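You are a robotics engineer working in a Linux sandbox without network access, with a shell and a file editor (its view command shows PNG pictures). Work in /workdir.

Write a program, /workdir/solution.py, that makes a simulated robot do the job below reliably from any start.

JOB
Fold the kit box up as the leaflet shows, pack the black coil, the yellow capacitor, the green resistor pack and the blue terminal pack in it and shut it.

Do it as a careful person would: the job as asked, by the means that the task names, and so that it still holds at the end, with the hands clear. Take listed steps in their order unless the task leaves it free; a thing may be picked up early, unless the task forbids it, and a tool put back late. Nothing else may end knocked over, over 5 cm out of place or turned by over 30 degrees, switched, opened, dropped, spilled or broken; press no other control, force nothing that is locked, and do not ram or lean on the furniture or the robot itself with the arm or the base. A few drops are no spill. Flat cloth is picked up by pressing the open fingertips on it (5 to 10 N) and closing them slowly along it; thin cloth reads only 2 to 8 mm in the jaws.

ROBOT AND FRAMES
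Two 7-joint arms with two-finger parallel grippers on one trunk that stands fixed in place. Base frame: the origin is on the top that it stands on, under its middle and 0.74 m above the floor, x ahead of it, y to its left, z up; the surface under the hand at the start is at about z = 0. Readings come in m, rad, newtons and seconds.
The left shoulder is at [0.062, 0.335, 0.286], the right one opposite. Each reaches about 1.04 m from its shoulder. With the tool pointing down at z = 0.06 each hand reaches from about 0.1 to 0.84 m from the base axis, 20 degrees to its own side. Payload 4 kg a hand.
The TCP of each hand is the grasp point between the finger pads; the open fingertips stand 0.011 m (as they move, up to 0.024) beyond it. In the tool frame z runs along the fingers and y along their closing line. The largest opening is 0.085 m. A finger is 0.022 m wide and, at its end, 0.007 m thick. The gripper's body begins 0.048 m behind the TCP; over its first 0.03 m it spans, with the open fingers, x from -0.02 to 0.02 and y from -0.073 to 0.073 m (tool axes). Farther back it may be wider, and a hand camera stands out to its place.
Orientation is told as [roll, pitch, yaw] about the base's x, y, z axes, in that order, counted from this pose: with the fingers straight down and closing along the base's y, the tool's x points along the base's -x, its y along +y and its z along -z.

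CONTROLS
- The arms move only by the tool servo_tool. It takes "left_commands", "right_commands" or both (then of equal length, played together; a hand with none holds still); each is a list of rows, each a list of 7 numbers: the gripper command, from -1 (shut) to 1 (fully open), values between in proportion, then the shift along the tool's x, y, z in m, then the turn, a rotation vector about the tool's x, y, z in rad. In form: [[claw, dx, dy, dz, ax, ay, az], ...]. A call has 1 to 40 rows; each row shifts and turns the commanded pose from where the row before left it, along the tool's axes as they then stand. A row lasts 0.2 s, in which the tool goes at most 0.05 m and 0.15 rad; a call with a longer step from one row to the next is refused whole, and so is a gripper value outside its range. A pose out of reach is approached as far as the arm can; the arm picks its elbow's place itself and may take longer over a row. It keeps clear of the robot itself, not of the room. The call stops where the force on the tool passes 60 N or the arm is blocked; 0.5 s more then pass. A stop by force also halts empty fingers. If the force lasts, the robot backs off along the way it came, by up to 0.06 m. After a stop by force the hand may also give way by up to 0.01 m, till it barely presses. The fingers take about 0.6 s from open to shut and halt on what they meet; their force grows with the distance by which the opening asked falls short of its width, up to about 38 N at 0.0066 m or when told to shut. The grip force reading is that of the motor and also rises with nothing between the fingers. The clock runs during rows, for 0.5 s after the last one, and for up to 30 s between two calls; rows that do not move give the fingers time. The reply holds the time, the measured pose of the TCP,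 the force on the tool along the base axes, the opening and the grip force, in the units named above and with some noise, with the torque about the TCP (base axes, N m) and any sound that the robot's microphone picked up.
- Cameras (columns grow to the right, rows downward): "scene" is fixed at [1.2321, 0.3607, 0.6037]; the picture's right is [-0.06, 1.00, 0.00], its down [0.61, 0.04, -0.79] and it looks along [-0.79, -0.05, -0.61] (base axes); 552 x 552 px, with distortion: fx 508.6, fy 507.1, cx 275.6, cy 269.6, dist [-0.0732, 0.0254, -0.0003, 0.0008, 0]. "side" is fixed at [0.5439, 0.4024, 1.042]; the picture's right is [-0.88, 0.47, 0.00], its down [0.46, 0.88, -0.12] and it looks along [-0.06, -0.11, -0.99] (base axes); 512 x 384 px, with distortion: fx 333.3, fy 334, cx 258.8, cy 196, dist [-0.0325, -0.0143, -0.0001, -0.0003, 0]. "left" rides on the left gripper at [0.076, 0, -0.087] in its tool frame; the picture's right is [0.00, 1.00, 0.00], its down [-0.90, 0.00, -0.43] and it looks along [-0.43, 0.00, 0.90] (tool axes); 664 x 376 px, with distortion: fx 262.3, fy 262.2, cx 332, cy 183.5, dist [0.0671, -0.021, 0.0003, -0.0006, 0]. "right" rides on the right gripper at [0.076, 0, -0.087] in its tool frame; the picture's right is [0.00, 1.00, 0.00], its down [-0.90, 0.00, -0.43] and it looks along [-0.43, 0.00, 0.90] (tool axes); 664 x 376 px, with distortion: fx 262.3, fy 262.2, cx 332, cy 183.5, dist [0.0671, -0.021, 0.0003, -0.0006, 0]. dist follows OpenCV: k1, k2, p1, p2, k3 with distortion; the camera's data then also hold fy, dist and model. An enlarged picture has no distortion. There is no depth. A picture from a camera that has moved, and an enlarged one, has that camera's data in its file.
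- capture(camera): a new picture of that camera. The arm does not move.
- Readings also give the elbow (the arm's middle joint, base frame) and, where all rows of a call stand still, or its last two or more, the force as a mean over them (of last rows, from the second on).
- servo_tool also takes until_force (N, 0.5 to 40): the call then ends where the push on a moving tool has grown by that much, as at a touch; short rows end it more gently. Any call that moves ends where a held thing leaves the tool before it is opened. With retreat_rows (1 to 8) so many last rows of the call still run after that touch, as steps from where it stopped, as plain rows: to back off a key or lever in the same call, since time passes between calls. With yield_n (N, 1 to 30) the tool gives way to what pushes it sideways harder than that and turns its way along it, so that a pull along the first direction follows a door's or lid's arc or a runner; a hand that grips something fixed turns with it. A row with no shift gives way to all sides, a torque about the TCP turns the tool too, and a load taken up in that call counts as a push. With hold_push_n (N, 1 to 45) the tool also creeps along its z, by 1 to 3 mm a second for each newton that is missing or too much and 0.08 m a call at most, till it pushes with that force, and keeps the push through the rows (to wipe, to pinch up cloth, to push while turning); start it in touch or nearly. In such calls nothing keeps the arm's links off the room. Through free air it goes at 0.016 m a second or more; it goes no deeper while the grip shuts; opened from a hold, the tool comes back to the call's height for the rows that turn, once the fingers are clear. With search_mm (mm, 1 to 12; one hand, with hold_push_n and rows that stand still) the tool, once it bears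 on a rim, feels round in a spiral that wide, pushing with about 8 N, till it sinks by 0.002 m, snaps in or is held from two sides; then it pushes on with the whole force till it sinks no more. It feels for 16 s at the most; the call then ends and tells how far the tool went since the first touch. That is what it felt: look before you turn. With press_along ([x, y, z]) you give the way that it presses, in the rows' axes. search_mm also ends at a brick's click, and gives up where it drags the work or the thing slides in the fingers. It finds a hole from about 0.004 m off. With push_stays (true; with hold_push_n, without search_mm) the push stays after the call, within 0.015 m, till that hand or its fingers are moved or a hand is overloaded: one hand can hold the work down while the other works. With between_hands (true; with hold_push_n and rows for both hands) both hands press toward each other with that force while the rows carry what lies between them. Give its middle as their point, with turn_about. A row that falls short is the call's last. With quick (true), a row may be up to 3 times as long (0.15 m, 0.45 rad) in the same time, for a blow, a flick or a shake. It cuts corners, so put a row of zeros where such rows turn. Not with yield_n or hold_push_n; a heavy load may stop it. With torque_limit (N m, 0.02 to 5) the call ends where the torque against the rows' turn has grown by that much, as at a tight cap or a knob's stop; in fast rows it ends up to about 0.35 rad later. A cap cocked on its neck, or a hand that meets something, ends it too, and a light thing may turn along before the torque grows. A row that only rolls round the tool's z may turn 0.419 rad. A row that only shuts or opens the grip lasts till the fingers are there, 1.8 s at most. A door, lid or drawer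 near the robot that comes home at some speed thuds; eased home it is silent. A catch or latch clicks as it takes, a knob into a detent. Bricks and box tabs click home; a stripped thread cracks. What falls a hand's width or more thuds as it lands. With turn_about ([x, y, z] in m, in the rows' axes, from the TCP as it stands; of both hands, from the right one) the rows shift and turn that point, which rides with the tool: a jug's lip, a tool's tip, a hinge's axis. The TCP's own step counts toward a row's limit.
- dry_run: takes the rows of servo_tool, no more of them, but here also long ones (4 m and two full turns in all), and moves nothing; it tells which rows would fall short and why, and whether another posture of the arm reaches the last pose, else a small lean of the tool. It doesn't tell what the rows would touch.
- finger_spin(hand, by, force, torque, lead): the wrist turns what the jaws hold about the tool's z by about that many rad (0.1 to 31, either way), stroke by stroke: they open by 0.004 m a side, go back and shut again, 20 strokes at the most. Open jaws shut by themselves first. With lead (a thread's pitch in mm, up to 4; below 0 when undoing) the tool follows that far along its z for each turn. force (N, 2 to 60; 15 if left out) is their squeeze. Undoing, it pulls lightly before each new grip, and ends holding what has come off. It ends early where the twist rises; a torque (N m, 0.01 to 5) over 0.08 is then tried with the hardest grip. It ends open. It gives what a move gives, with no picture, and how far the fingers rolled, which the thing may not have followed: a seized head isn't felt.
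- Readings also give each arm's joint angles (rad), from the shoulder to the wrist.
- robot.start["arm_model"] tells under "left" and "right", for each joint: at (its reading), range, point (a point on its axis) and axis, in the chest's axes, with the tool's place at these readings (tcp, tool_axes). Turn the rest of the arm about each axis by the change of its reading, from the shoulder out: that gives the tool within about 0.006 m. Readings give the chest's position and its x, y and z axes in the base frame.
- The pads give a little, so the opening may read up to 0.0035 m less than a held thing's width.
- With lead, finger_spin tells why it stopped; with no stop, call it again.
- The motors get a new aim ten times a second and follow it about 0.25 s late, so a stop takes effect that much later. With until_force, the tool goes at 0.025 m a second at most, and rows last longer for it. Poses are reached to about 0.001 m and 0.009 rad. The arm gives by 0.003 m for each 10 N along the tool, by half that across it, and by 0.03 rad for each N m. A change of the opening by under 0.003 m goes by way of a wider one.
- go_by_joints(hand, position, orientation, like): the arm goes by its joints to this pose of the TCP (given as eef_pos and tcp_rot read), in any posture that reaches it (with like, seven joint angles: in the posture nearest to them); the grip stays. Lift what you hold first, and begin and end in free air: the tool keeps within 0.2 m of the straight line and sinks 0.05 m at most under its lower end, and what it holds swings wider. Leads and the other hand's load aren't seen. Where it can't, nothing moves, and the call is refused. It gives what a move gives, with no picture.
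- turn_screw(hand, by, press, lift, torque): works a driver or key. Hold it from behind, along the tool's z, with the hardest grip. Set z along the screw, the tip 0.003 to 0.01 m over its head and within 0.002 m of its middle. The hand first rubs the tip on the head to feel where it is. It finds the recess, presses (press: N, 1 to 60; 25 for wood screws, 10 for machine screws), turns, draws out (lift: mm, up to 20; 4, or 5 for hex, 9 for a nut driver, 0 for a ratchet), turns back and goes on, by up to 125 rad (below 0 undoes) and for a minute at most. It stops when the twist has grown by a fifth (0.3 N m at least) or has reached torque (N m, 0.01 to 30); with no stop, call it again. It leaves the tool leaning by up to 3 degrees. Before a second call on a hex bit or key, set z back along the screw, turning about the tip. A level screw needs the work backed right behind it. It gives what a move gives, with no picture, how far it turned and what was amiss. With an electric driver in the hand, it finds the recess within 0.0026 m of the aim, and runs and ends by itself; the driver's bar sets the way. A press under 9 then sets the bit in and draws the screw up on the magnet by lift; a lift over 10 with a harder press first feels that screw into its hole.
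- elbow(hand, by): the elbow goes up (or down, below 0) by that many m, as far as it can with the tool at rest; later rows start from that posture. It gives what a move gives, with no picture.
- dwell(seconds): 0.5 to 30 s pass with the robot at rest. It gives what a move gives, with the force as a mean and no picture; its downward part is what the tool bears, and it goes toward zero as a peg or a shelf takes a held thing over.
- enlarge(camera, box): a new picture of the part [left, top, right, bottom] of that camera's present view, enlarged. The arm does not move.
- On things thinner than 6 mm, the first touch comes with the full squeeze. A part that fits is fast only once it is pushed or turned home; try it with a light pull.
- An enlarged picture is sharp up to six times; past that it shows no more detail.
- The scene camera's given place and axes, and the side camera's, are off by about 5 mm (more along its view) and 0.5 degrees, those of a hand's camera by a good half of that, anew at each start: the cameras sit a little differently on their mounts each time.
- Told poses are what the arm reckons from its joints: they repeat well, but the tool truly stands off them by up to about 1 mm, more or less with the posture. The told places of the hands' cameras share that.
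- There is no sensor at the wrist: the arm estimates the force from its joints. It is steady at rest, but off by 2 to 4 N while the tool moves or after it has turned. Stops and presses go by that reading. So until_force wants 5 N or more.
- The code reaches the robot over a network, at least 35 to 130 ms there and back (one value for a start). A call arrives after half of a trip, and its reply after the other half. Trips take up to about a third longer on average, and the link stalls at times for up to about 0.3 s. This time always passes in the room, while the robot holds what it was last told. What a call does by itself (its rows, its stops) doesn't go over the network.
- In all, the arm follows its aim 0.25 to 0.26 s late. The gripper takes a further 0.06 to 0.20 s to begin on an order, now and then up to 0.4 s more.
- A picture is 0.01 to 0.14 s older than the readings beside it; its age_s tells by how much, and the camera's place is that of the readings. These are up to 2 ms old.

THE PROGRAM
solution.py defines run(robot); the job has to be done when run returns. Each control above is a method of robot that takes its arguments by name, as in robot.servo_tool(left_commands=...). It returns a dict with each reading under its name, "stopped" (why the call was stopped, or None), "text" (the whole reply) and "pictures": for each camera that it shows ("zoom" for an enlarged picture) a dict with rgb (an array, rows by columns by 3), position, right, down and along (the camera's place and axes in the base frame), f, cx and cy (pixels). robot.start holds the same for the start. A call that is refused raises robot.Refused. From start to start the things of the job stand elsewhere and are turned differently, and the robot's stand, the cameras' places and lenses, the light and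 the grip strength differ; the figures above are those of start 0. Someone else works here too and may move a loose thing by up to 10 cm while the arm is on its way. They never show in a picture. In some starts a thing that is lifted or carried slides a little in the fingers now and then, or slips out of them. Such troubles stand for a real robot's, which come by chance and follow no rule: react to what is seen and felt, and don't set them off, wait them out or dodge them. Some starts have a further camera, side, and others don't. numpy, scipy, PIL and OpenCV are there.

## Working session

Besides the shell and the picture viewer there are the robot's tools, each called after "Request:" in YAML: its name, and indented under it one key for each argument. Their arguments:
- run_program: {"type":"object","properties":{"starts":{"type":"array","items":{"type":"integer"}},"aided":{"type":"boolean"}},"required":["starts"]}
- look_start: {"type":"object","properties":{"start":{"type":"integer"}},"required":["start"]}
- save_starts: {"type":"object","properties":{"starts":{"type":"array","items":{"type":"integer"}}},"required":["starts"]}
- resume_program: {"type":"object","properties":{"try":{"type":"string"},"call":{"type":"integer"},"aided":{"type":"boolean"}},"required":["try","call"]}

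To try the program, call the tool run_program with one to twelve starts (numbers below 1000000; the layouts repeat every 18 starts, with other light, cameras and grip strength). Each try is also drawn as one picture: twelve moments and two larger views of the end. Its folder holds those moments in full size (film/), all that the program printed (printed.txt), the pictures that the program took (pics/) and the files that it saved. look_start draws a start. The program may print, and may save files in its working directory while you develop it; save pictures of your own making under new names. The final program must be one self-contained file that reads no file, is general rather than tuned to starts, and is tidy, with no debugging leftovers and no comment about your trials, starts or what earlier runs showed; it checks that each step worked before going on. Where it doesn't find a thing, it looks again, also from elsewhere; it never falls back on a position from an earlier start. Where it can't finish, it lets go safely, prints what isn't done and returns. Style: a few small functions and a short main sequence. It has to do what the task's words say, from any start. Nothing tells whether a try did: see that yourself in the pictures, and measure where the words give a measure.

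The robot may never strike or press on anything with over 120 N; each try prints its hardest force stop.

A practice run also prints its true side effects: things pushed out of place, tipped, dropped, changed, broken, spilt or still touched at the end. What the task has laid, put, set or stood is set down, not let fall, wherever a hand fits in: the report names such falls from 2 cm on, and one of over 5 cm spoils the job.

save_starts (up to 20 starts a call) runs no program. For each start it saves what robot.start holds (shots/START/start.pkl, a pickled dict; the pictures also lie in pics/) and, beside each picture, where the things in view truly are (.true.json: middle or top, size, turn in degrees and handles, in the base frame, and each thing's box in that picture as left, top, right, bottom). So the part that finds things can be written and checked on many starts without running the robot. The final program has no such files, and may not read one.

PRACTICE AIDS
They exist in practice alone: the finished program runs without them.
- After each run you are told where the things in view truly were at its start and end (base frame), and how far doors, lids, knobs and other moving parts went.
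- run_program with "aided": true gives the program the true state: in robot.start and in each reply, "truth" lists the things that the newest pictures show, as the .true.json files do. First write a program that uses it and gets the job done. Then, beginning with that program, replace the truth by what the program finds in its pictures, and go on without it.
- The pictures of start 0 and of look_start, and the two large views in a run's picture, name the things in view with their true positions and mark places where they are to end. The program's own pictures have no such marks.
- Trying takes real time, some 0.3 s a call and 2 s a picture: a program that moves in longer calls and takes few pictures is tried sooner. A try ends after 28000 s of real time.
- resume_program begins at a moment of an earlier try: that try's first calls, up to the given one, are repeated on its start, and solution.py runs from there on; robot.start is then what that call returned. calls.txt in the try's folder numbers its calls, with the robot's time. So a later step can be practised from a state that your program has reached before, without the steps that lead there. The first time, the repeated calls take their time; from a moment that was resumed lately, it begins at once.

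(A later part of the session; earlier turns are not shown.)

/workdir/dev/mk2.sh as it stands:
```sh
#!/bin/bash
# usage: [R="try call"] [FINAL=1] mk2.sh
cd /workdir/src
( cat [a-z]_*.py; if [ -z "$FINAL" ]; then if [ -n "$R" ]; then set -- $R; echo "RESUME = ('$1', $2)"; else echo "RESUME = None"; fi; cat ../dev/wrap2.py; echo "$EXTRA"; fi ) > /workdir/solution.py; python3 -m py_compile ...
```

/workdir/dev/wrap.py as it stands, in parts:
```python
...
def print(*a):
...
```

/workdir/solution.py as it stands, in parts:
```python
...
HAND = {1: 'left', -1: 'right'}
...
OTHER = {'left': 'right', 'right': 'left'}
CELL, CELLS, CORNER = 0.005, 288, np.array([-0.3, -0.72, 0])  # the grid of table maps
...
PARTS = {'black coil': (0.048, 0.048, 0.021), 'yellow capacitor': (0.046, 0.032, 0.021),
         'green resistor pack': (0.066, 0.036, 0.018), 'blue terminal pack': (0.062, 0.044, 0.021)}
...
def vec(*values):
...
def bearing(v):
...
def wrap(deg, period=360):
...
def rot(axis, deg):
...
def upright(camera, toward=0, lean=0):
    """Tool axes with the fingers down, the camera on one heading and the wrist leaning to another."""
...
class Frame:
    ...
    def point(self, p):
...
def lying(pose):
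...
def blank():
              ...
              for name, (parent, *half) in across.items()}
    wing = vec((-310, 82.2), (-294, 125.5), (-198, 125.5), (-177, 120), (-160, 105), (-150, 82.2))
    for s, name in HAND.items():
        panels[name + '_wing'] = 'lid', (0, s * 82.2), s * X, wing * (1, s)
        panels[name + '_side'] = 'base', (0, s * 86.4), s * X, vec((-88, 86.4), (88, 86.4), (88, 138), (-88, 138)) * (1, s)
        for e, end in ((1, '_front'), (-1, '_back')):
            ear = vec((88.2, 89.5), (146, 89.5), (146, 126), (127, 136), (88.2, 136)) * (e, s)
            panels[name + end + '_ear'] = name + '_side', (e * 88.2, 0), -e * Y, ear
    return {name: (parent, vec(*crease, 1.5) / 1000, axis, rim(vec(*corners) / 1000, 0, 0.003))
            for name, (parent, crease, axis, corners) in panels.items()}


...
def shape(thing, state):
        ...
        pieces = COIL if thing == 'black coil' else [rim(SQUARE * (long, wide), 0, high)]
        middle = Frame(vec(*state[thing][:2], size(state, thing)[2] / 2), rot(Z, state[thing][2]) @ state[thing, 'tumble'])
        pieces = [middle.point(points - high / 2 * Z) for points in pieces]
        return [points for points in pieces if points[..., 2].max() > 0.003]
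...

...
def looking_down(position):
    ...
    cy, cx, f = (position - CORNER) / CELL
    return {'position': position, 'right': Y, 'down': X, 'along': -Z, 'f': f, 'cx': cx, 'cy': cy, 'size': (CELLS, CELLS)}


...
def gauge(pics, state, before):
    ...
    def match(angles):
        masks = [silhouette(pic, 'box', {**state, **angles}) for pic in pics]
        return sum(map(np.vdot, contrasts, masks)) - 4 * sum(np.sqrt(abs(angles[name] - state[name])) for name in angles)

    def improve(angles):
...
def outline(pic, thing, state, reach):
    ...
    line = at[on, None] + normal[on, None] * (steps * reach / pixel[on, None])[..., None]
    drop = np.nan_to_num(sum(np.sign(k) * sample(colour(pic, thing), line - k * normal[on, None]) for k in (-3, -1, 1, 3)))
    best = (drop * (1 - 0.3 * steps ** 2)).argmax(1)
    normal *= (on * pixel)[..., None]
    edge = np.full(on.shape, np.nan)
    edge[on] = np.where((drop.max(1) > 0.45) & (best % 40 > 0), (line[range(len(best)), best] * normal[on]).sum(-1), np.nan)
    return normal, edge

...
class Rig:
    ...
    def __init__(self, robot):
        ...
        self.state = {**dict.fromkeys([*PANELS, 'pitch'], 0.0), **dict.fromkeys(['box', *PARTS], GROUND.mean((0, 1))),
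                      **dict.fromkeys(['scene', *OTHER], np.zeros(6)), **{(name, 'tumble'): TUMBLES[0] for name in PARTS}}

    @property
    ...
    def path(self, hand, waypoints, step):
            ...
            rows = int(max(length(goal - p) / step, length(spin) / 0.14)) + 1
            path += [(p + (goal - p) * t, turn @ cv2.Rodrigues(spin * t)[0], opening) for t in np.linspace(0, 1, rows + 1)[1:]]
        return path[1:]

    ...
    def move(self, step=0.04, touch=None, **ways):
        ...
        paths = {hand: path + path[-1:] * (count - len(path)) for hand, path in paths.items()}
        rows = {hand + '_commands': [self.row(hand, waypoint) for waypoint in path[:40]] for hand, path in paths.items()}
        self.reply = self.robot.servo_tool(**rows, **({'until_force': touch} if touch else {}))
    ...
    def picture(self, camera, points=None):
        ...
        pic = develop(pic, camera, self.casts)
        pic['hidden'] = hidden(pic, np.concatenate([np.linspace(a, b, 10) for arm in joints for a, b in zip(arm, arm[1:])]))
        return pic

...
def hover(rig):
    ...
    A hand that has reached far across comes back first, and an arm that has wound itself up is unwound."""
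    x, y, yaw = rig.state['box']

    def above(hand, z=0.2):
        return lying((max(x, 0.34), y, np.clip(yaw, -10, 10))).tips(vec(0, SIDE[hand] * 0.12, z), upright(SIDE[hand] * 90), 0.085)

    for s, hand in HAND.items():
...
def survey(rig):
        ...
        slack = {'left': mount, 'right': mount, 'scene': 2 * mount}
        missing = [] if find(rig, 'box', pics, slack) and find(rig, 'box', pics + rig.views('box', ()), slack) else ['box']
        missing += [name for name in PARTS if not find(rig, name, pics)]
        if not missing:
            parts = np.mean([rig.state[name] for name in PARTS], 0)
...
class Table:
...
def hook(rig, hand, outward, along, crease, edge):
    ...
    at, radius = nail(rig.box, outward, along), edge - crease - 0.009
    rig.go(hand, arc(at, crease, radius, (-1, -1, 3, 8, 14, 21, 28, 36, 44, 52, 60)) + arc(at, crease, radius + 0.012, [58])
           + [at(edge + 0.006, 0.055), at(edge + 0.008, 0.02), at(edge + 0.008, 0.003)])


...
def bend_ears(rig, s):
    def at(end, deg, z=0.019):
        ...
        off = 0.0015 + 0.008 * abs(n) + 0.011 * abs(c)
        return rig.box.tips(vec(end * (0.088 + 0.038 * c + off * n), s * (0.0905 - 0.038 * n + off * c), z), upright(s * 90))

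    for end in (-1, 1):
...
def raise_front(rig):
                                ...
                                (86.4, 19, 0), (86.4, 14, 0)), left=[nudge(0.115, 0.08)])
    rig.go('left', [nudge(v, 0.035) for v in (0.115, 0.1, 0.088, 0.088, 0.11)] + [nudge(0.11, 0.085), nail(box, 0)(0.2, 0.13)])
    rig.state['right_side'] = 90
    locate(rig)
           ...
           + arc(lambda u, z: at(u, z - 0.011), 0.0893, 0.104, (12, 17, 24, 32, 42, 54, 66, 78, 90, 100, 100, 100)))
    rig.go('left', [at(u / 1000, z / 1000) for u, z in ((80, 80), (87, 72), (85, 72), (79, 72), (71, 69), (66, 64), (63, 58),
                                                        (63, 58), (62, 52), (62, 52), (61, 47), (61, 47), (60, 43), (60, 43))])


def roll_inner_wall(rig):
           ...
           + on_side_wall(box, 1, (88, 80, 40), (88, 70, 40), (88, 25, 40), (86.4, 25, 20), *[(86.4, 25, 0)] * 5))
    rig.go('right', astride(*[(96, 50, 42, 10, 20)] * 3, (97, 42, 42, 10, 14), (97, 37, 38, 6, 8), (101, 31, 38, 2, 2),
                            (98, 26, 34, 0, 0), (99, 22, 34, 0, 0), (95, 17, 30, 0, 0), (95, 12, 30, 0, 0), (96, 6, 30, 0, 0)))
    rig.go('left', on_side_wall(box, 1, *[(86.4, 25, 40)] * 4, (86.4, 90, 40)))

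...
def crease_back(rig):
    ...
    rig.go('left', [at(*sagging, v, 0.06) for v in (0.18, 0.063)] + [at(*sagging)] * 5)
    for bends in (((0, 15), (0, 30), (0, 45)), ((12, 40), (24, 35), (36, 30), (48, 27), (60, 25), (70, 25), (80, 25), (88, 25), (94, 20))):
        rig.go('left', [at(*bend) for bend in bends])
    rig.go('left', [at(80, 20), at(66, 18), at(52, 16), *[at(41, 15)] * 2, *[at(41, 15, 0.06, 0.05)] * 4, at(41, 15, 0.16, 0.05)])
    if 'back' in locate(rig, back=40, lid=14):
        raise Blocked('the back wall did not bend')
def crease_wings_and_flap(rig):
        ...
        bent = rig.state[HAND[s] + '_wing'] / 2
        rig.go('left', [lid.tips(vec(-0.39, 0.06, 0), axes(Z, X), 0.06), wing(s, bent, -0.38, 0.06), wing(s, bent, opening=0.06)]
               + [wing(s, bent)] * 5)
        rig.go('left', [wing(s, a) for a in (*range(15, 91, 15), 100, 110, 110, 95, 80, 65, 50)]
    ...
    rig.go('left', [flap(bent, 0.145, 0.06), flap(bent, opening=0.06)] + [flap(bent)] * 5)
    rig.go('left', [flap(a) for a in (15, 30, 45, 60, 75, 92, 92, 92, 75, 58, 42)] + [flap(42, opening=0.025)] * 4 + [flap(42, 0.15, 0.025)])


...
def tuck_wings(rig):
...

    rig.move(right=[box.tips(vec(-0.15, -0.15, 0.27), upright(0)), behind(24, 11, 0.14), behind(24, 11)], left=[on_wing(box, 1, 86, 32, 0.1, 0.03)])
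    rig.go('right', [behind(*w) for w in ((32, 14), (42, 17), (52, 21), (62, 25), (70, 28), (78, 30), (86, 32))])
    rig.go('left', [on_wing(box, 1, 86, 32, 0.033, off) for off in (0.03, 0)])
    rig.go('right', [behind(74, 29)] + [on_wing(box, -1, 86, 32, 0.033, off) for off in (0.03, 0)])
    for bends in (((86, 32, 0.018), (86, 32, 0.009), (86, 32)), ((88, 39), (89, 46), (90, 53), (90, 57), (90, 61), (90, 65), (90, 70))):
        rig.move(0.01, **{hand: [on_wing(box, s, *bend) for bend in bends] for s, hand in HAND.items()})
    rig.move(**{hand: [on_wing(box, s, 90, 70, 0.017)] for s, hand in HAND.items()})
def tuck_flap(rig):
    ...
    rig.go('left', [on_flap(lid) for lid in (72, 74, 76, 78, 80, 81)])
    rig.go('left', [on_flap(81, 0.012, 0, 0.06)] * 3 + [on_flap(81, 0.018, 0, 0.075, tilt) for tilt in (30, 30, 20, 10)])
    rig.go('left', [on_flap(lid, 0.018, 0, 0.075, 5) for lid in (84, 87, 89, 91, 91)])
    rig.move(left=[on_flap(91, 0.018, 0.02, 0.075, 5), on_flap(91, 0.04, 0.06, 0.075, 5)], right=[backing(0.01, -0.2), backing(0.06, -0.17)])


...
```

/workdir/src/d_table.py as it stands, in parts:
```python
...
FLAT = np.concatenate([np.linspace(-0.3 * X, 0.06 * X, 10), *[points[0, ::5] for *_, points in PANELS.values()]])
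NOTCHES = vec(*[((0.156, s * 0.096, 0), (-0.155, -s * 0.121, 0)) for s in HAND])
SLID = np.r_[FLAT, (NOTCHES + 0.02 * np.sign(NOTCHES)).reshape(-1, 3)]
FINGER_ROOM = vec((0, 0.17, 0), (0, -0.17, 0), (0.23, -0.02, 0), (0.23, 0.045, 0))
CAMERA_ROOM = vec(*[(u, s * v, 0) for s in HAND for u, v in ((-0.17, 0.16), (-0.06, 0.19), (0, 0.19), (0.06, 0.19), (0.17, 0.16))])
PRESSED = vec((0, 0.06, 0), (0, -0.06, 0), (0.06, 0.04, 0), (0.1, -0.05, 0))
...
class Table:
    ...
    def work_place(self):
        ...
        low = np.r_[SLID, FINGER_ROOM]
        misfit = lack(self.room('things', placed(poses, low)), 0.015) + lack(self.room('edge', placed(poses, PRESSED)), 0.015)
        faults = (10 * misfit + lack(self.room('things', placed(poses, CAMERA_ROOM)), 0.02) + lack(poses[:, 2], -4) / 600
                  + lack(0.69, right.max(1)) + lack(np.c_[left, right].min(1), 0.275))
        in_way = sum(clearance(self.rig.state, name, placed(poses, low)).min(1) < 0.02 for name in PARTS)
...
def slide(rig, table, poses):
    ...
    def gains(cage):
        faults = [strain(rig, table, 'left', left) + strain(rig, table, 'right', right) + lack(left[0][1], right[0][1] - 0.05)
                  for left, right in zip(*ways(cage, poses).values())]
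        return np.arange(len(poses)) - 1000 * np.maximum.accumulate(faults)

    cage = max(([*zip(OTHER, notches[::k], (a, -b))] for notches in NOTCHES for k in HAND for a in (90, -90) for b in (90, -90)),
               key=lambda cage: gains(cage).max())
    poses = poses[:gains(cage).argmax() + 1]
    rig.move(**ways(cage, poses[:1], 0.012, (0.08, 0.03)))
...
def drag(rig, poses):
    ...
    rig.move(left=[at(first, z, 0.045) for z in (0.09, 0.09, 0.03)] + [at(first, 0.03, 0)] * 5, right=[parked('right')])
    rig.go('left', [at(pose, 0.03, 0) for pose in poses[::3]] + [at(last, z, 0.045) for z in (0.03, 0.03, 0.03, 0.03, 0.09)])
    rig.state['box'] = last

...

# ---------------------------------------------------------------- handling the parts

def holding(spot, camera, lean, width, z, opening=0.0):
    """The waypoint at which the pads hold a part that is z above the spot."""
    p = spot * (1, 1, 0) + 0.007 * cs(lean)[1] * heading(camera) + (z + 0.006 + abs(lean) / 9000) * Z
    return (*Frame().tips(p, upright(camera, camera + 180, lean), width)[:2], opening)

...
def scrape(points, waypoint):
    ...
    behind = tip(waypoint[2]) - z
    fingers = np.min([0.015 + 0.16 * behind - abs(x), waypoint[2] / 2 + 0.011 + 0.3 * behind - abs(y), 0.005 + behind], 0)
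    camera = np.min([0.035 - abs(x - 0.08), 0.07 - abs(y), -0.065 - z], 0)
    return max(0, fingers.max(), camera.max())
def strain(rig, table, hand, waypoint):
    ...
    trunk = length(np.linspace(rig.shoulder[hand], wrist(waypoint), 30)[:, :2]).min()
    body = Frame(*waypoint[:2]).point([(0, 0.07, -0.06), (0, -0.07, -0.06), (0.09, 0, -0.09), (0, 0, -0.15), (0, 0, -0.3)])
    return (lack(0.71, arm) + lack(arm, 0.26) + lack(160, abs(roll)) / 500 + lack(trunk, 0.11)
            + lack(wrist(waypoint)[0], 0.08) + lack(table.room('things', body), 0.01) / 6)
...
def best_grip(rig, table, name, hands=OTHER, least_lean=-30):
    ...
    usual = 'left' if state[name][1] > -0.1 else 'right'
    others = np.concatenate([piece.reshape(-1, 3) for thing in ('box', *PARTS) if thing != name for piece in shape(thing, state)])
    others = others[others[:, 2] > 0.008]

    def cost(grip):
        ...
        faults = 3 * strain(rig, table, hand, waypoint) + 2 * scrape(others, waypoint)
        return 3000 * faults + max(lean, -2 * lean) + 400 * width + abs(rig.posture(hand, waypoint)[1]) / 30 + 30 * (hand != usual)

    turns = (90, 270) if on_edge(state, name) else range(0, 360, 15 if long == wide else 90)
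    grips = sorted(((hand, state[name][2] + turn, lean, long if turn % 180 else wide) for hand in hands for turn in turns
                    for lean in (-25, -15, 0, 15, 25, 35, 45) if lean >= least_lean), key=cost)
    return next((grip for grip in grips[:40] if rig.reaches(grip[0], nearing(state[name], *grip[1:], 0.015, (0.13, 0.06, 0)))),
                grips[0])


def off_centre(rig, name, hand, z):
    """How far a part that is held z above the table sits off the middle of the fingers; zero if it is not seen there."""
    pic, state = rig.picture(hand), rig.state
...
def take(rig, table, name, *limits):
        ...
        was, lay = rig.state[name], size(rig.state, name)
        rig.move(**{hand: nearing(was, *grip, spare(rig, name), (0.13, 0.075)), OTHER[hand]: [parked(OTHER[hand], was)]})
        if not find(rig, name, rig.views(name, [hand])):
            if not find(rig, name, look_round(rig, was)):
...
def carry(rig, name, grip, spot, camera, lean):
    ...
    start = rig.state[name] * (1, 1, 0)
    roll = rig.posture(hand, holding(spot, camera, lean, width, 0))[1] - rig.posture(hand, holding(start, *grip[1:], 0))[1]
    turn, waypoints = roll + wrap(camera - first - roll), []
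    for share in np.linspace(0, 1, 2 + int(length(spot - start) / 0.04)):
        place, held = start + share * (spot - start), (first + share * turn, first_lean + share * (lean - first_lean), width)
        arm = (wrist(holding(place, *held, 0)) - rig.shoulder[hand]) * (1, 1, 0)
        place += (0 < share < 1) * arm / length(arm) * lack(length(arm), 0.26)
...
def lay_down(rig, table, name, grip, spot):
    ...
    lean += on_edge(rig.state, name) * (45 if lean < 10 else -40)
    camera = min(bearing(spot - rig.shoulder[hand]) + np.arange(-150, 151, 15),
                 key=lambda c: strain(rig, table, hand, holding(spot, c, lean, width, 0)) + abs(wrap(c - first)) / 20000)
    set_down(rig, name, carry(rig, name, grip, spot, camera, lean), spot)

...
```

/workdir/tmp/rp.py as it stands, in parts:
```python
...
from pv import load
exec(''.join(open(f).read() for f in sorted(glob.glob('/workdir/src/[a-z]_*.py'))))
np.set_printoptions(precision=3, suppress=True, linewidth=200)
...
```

```bash
cd /workdir; cp -r src keep/src069; cd src; PYTHONPATH=../dev python3 - <<'E'
from ed import *
R=rep
R("""        panels[name + '_side'] = 'base', (0, s * 86.4), s * X, vec((-88, 86.4), (88, 86.4), (88, 138), (-88, 138)) * (1, s)
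""","""        panels[name + '_side'] = 'base', (0, s * 86.4), s * X, side * (1, s)
""")
R("""(-160, 105), (-150, 82.2))
""","""(-160, 105), (-150, 82.2))
    side = vec((-88, 86.4), (88, 86.4), (88, 138), (-88, 138))
    ear = vec((88.2, 89.5), (146, 89.5), (146, 126), (127, 136), (88.2, 136))
""")
R("""            ear = vec((88.2, 89.5), (146, 89.5), (146, 126), (127, 136), (88.2, 136)) * (e, s)
""","")
R("(e * 88.2, 0), -e * Y, ear\n","(e * 88.2, 0), -e * Y, ear * (e, s)\n")
R("""        middle = Frame(vec(*state[thing][:2], size(state, thing)[2] / 2), rot(Z, state[thing][2]) @ state[thing, 'tumble'])
""","""        x, y, yaw = state[thing]
        middle = Frame(vec(x, y, size(state, thing)[2] / 2), rot(Z, yaw) @ state[thing, 'tumble'])
""")
R("""    return {'position': position, 'right': Y, 'down': X, 'along': -Z, 'f': f, 'cx': cx, 'cy': cy, 'size': (CELLS, CELLS)}
""","""    return dict(position=position, right=Y, down=X, along=-Z, f=f, cx=cx, cy=cy, size=(CELLS, CELLS))
""")
R("""        return sum(map(np.vdot, contrasts, masks)) - 4 * sum(np.sqrt(abs(angles[name] - state[name])) for name in angles)
""","""        surprise = sum(np.sqrt(abs(deg - state[name])) for name, deg in angles.items())
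        return sum(map(np.vdot, contrasts, masks)) - 4 * surprise
""")
R("""    drop = np.nan_to_num(sum(np.sign(k) * sample(colour(pic, thing), line - k * normal[on, None]) for k in (-3, -1, 1, 3)))
""","""    likeness = colour(pic, thing)
    drop = np.nan_to_num(sum(np.sign(k) * sample(likeness, line - k * normal[on, None]) for k in (-3, -1, 1, 3)))
""")
R("""    edge[on] = np.where((drop.max(1) > 0.45) & (best % 40 > 0), (line[range(len(best)), best] * normal[on]).sum(-1), np.nan)
""","""    sharp = (drop.max(1) > 0.45) & (best % 40 > 0)
    edge[on] = np.where(sharp, (line[range(len(best)), best] * normal[on]).sum(-1), np.nan)
""")
R("""np.zeros(6)), **{(name, 'tumble')""","""np.zeros(6)),
                      **{(name, 'tumble')""")
R("""            path += [(p + (goal - p) * t, turn @ cv2.Rodrigues(spin * t)[0], opening) for t in np.linspace(0, 1, rows + 1)[1:]]
""","""            shares = np.linspace(0, 1, rows + 1)[1:]
            path += [(p + (goal - p) * t, turn @ cv2.Rodrigues(spin * t)[0], opening) for t in shares]
""")
R("[self.row(hand, waypoint) for waypoint in path[:40]] for hand, path in paths.items()}","[self.row(hand, waypoint) for waypoint in paths[hand][:40]] for hand in paths}")
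R("""        pic['hidden'] = hidden(pic, np.concatenate([np.linspace(a, b, 10) for arm in joints for a, b in zip(arm, arm[1:])]))
""","""        links = [np.linspace(a, b, 10) for arm in joints for a, b in zip(arm, arm[1:])]
        pic['hidden'] = hidden(pic, np.concatenate(links))
""")
R("""    x, y, yaw = rig.state['box']

    def above(hand, z=0.2):
        return lying((max(x, 0.34), y, np.clip(yaw, -10, 10))).tips(""","""    x, y, yaw = rig.state['box']
    frame = lying((max(x, 0.34), y, np.clip(yaw, -10, 10)))

    def above(hand, z=0.2):
        return frame.tips(""")
R("""        missing = [] if find(rig, 'box', pics, slack) and find(rig, 'box', pics + rig.views('box', ()), slack) else ['box']
        missing += [name for name in PARTS if not find(rig, name, pics)]
""","""        found = find(rig, 'box', pics, slack) and find(rig, 'box', pics + rig.views('box', ()), slack)
        missing = ([] if found else ['box']) + [name for name in PARTS if not find(rig, name, pics)]
""")
R("""for s in HAND for u, v in ((-0.17""","""for s in HAND
                    for u, v in ((-0.17""")
R("""        misfit = lack(self.room('things', placed(poses, low)), 0.015) + lack(self.room('edge', placed(poses, PRESSED)), 0.015)
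        faults = (10 * misfit + lack(self.room('things', placed(poses, CAMERA_ROOM)), 0.02) + lack(poses[:, 2], -4) / 600
                  + lack(0.69""","""        misfit = (lack(self.room('things', placed(poses, low)), 0.015)
                  + lack(self.room('edge', placed(poses, PRESSED)), 0.015))
        faults = (10 * misfit + lack(self.room('things', placed(poses, CAMERA_ROOM)), 0.02)
                  + lack(poses[:, 2], -4) / 600 + lack(0.69""")
R(""" + lack(left[0][1], right[0][1] - 0.05)
                  for left, right""","""
                  + lack(left[0][1], right[0][1] - 0.05) for left, right""")
R("""    cage = max(([*zip(OTHER, notches[::k], (a, -b))] for notches in NOTCHES for k in HAND for a in (90, -90) for b in (90, -90)),
               key=lambda cage: gains(cage).max())
""","""    cages = [[*zip(OTHER, notches[::order], (left_camera, right_camera))]
             for notches in NOTCHES for order in (1, -1) for left_camera in (90, -90) for right_camera in (-90, 90)]
    cage = max(cages, key=lambda cage: gains(cage).max())
""")
R("""poses[::3]] + [at(last""","""poses[::3]]
           + [at(last""")
R("""    fingers = np.min([0.015 + 0.16 * behind - abs(x), waypoint[2] / 2 + 0.011 + 0.3 * behind - abs(y), 0.005 + behind], 0)
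""","""    wide, spread = 0.015 + 0.16 * behind, waypoint[2] / 2 + 0.011 + 0.3 * behind
    fingers = np.min([wide - abs(x), spread - abs(y), 0.005 + behind], 0)
""")
R("""    body = Frame(*waypoint[:2]).point([(0, 0.07, -0.06), (0, -0.07, -0.06), (0.09, 0, -0.09), (0, 0, -0.15), (0, 0, -0.3)])
""","""    body = Frame(*waypoint[:2]).point(GRIPPER)
""")
R("""handling the parts

""","""handling the parts

GRIPPER = vec((0, 0.07, -0.06), (0, -0.07, -0.06), (0.09, 0, -0.09), (0, 0, -0.15), (0, 0, -0.3))  # its outer points


""")
R("""    others = np.concatenate([piece.reshape(-1, 3) for thing in ('box', *PARTS) if thing != name for piece in shape(thing, state)])
""","""    others = np.concatenate([piece.reshape(-1, 3) for thing in ('box', *PARTS) if thing != name
                             for piece in shape(thing, state)])
""")
R("""        return 3000 * faults + max(lean, -2 * lean) + 400 * width + abs(rig.posture(hand, waypoint)[1]) / 30 + 30 * (hand != usual)
""","""        roll = abs(rig.posture(hand, waypoint)[1])
        return 3000 * faults + max(lean, -2 * lean) + 400 * width + roll / 30 + 30 * (hand != usual)

    def in_reach(grip):
        return rig.reaches(grip[0], nearing(state[name], *grip[1:], 0.015, (0.13, 0.06, 0)))
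""")
R(""" for hand in hands for turn in turns
                    for lean""",""" for hand in hands
                    for turn in turns for lean""")
R("""    return next((grip for grip in grips[:40] if rig.reaches(grip[0], nearing(state[name], *grip[1:], 0.015, (0.13, 0.06, 0)))),
                grips[0])
""","""    return next(filter(in_reach, grips[:40]), grips[0])
""")
R("How far a part that is held z above the table sits off the middle of the fingers; zero if it is not seen there.","How far a part held z above the table sits off the middle of the fingers; zero if it is not seen there.")
R("(0.13, 0.075)), OTHER[hand]","(0.13, 0.075)),\n                    OTHER[hand]")
R("""    roll = rig.posture(hand, holding(spot, camera, lean, width, 0))[1] - rig.posture(hand, holding(start, *grip[1:], 0))[1]
""","""    roll = (rig.posture(hand, holding(spot, camera, lean, width, 0))[1]
            - rig.posture(hand, holding(start, *grip[1:], 0))[1])
""")
R("""        place, held = start + share * (spot - start), (first + share * turn, first_lean + share * (lean - first_lean), width)
""","""        place = start + share * (spot - start)
        held = first + share * turn, first_lean + share * (lean - first_lean), width
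""")
R("""    camera = min(bearing(spot - rig.shoulder[hand]) + np.arange(-150, 151, 15),
                 key=lambda c: strain(rig, table, hand, holding(spot, c, lean, width, 0)) + abs(wrap(c - first)) / 20000)
""","""
    def cost(camera):
        return strain(rig, table, hand, holding(spot, camera, lean, width, 0)) + abs(wrap(camera - first)) / 20000

    camera = min(bearing(spot - rig.shoulder[hand]) + np.arange(-150, 151, 15), key=cost)
""")
R("""52, 60)) + arc(at, crease, radius + 0.012, [58])
""","""52, 60))
           + arc(at, crease, radius + 0.012, [58])
""")
R("""        return rig.box.tips(vec(end * (0.088 + 0.038 * c + off * n), s * (0.0905 - 0.038 * n + off * c), z), upright(s * 90))
""","""        u, v = 0.088 + 0.038 * c + off * n, 0.0905 - 0.038 * n + off * c
        return rig.box.tips(vec(end * u, s * v, z), upright(s * 90))
""")
R("0.088, 0.11)] + [nudge(0.11","0.088, 0.11)]\n           + [nudge(0.11")
R("""    rig.go('left', [at(u / 1000, z / 1000) for u, z in ((80, 80), (87, 72), (85, 72), (79, 72), (71, 69), (66, 64), (63, 58),
                                                        (63, 58), (62, 52), (62, 52), (61, 47), (61, 47), (60, 43), (60, 43))])
""","""    over = vec((80, 80), (87, 72), (85, 72), (79, 72), (71, 69), (66, 64), (63, 58),
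               (63, 58), (62, 52), (62, 52), (61, 47), (61, 47), (60, 43), (60, 43)) / 1000
    rig.go('left', [at(u, z) for u, z in over])
""")
R("""(97, 37, 38, 6, 8), (101, 31, 38, 2, 2),
                            (98, 26, 34, 0, 0), (99, 22, 34, 0, 0), (95, 17, 30, 0, 0), (95, 12""","""(97, 37, 38, 6, 8),
                            (101, 31, 38, 2, 2), (98, 26, 34, 0, 0), (99, 22, 34, 0, 0), (95, 17, 30, 0, 0),
                            (95, 12""")
R("""    for bends in (((0, 15), (0, 30), (0, 45)), ((12, 40), (24, 35), (36, 30), (48, 27), (60, 25), (70, 25), (80, 25), (88, 25), (94, 20))):
        rig.go('left', [at(*bend) for bend in bends])
    rig.go('left', [at(80, 20), at(66, 18), at(52, 16), *[at(41, 15)] * 2, *[at(41, 15, 0.06, 0.05)] * 4, at(41, 15, 0.16, 0.05)])
""","""    rig.go('left', [at(0, lid) for lid in (15, 30, 45)])
    bends = (12, 40), (24, 35), (36, 30), (48, 27), (60, 25), (70, 25), (80, 25), (88, 25), (94, 20)
    rig.go('left', [at(*bend) for bend in bends])
    rig.go('left', [at(80, 20), at(66, 18), at(52, 16), at(41, 15), at(41, 15)]
           + [at(41, 15, v, 0.05) for v in (0.06, 0.06, 0.06, 0.06, 0.16)])
""")
R("""wing(s, bent, -0.38, 0.06), wing(s, bent, opening=0.06)]
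               + [wing(s, bent)] * 5)""","""wing(s, bent, -0.38, 0.06),
                        wing(s, bent, opening=0.06)] + [wing(s, bent)] * 5)""")
R("75, 58, 42)] + [flap(42","75, 58, 42)]\n           + [flap(42")
R("behind(24, 11)], left=","behind(24, 11)],\n             left=")
R("""    for bends in (((86, 32, 0.018), (86, 32, 0.009), (86, 32)), ((88, 39), (89, 46), (90, 53), (90, 57), (90, 61), (90, 65), (90, 70))):
""","""    inward = (86, 32, 0.018), (86, 32, 0.009), (86, 32)
    down = (88, 39), (89, 46), (90, 53), (90, 57), (90, 61), (90, 65), (90, 70)
    for bends in (inward, down):
""")
R("0, 0.06)] * 3 + [on_flap(81","0, 0.06)] * 3\n           + [on_flap(81")
R("0.06, 0.075, 5)], right=","0.06, 0.075, 5)],\n             right=")
import glob,re
for i,f in enumerate(sorted(glob.glob('[a-z]_*.py'))):
    t=open(f).read().strip('\n')+'\n'
    t=re.sub(r'\n{4,}','\n\n\n',t)
    open(f,'w').write(('\n\n' if i else '')+t)
E
awk 'length>120 {print FILENAME":"FNR":"$0}' [a-z]_*.py; cd ..
cat > tmp/same.py <<'E'
exec(open('/workdir/tmp/rp.py').read())
class Same(Fake):
    bad=0
    def __getattr__(s, name):
        def call(**kw):
            nm, k, r = s.rec[s.n]; s.n += 1
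            if nm != name or set(k)!=set(kw) or any(np.shape(k.get(a)) != np.shape(b) or (not isinstance(b, str) and not np.allclose(k[a], b, atol=1e-5)) for a, b in kw.items()):
                print('MISMATCH', s.n, nm, name); raise SystemExit
            if isinstance(r, str): raise s.Refused(r)
            return r
        return call
r=Same(sys.argv[1]); run(r); print('same',r.n,len(r.rec))
E
time python3 tmp/same.py 068_446; FINAL=1 dev/mk2.sh
python3 - <<'E'
import ast,collections
t=ast.parse(open('/workdir/solution.py').read())
names=collections.Counter(n.id for n in ast.walk(t) if isinstance(n,ast.Name) and isinstance(n.ctx,ast.Load))+collections.Counter(n.attr for n in ast.walk(t) if isinstance(n,ast.Attribute))
print([n.name for n in ast.walk(t) if isinstance(n,(ast.FunctionDef,ast.ClassDef)) and not names[n.name]])
print({n.id for n in ast.walk(t) if isinstance(n,ast.Name) and isinstance(n.ctx,ast.Store) and not names[n.id]})
for f in ast.walk(t):
    if isinstance(f,ast.FunctionDef):
        used={n.id for n in ast.walk(f) if isinstance(n,ast.Name) and isinstance(n.ctx,ast.Load)}
        un=[a.arg for a in f.args.args if a.arg not in used]+[n.id for n in ast.walk(f) if isinstance(n,ast.Name) and isinstance(n.ctx,ast.Store) and n.id not in used and n.id!='_']
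        if un: print(f.name,un)
E
sed -n 28,40p src/d_table.py
```

```text
same 350 350
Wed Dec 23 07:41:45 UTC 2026
['run', '__init__', '__init__', '__init__']
{'_'}


class Table:
    """Maps of how far each spot is from the table's edge and from what else stands on it."""

    def __init__(self, rig, pics):
        self.rig = rig
        views = [sample(colour(pic, 'table') * (1 - pic['hidden']), project(pic, GROUND, rig.state), 0) for pic in pics]
        bare = ndimage.binary_opening(np.max(views, 0) > 0.5)
        ours = np.any([silhouette(looking_down(100 * Z), thing, rig.state) for thing in ('box', *PARTS)], 0)
        labels = ndimage.label(ndimage.binary_closing(bare | ours, iterations=4))[0]
        clear = labels == np.median(labels[ours])
        top = cv2.fillConvexPoly(np.uint8(clear & bare), cv2.convexHull(cv2.findNonZero(np.uint8(clear & bare))), 1) > 0
real	0m19.282s
user	0m18.511s
sys	0m1.521s
```

```bash
cd /workdir; cp -r src keep/src070; cp solution.py keep/solution070.py; grep -n "#" solution.py | grep -v "# -----" | cut -c1-150; grep -n "open(\|truth\|pickle\|print(" solution.py; wc -l solution.py
```

```text
20:CELL, CELLS, CORNER = 0.005, 288, np.array([-0.3, -0.72, 0])  # the grid of table maps
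25:LOW, OVER_TRAY = 0.032, 0.075  # how high the parts are carried
150:COIL = (rim(0.048 * ROUND, 0, 0.002), rim(0.043 * ROUND, 0.002, 0.019),  # flange, winding
151:        rim(0.048 * ROUND, 0.019, 0.021), rim(SQUARE * (0.032, 0.014), 0.021, 0.021))  # flange, label
152:TUMBLES = np.eye(3), rot(X, 180), rot(X, 90), rot(X, -90), rot(Z, 90) @ rot(Y, 90)  # how a part can lie
665:        top &= taken | ~odd  # odd patches that only skirt the edge are floor
789:GRIPPER = vec((0, 0.07, -0.06), (0, -0.07, -0.06), (0.09, 0, -0.09), (0, 0, -0.15), (0, 0, -0.3))  # its outer points
949:# Card springs back by about half, so every crease is first bent well past where it is to stand.
532:        print(f'{action.__name__} was broken off: {reason}')
1311:        print(f'Stopped: {reason}. Not done: {", ".join(to_do)}.')
1313 solution.py
```

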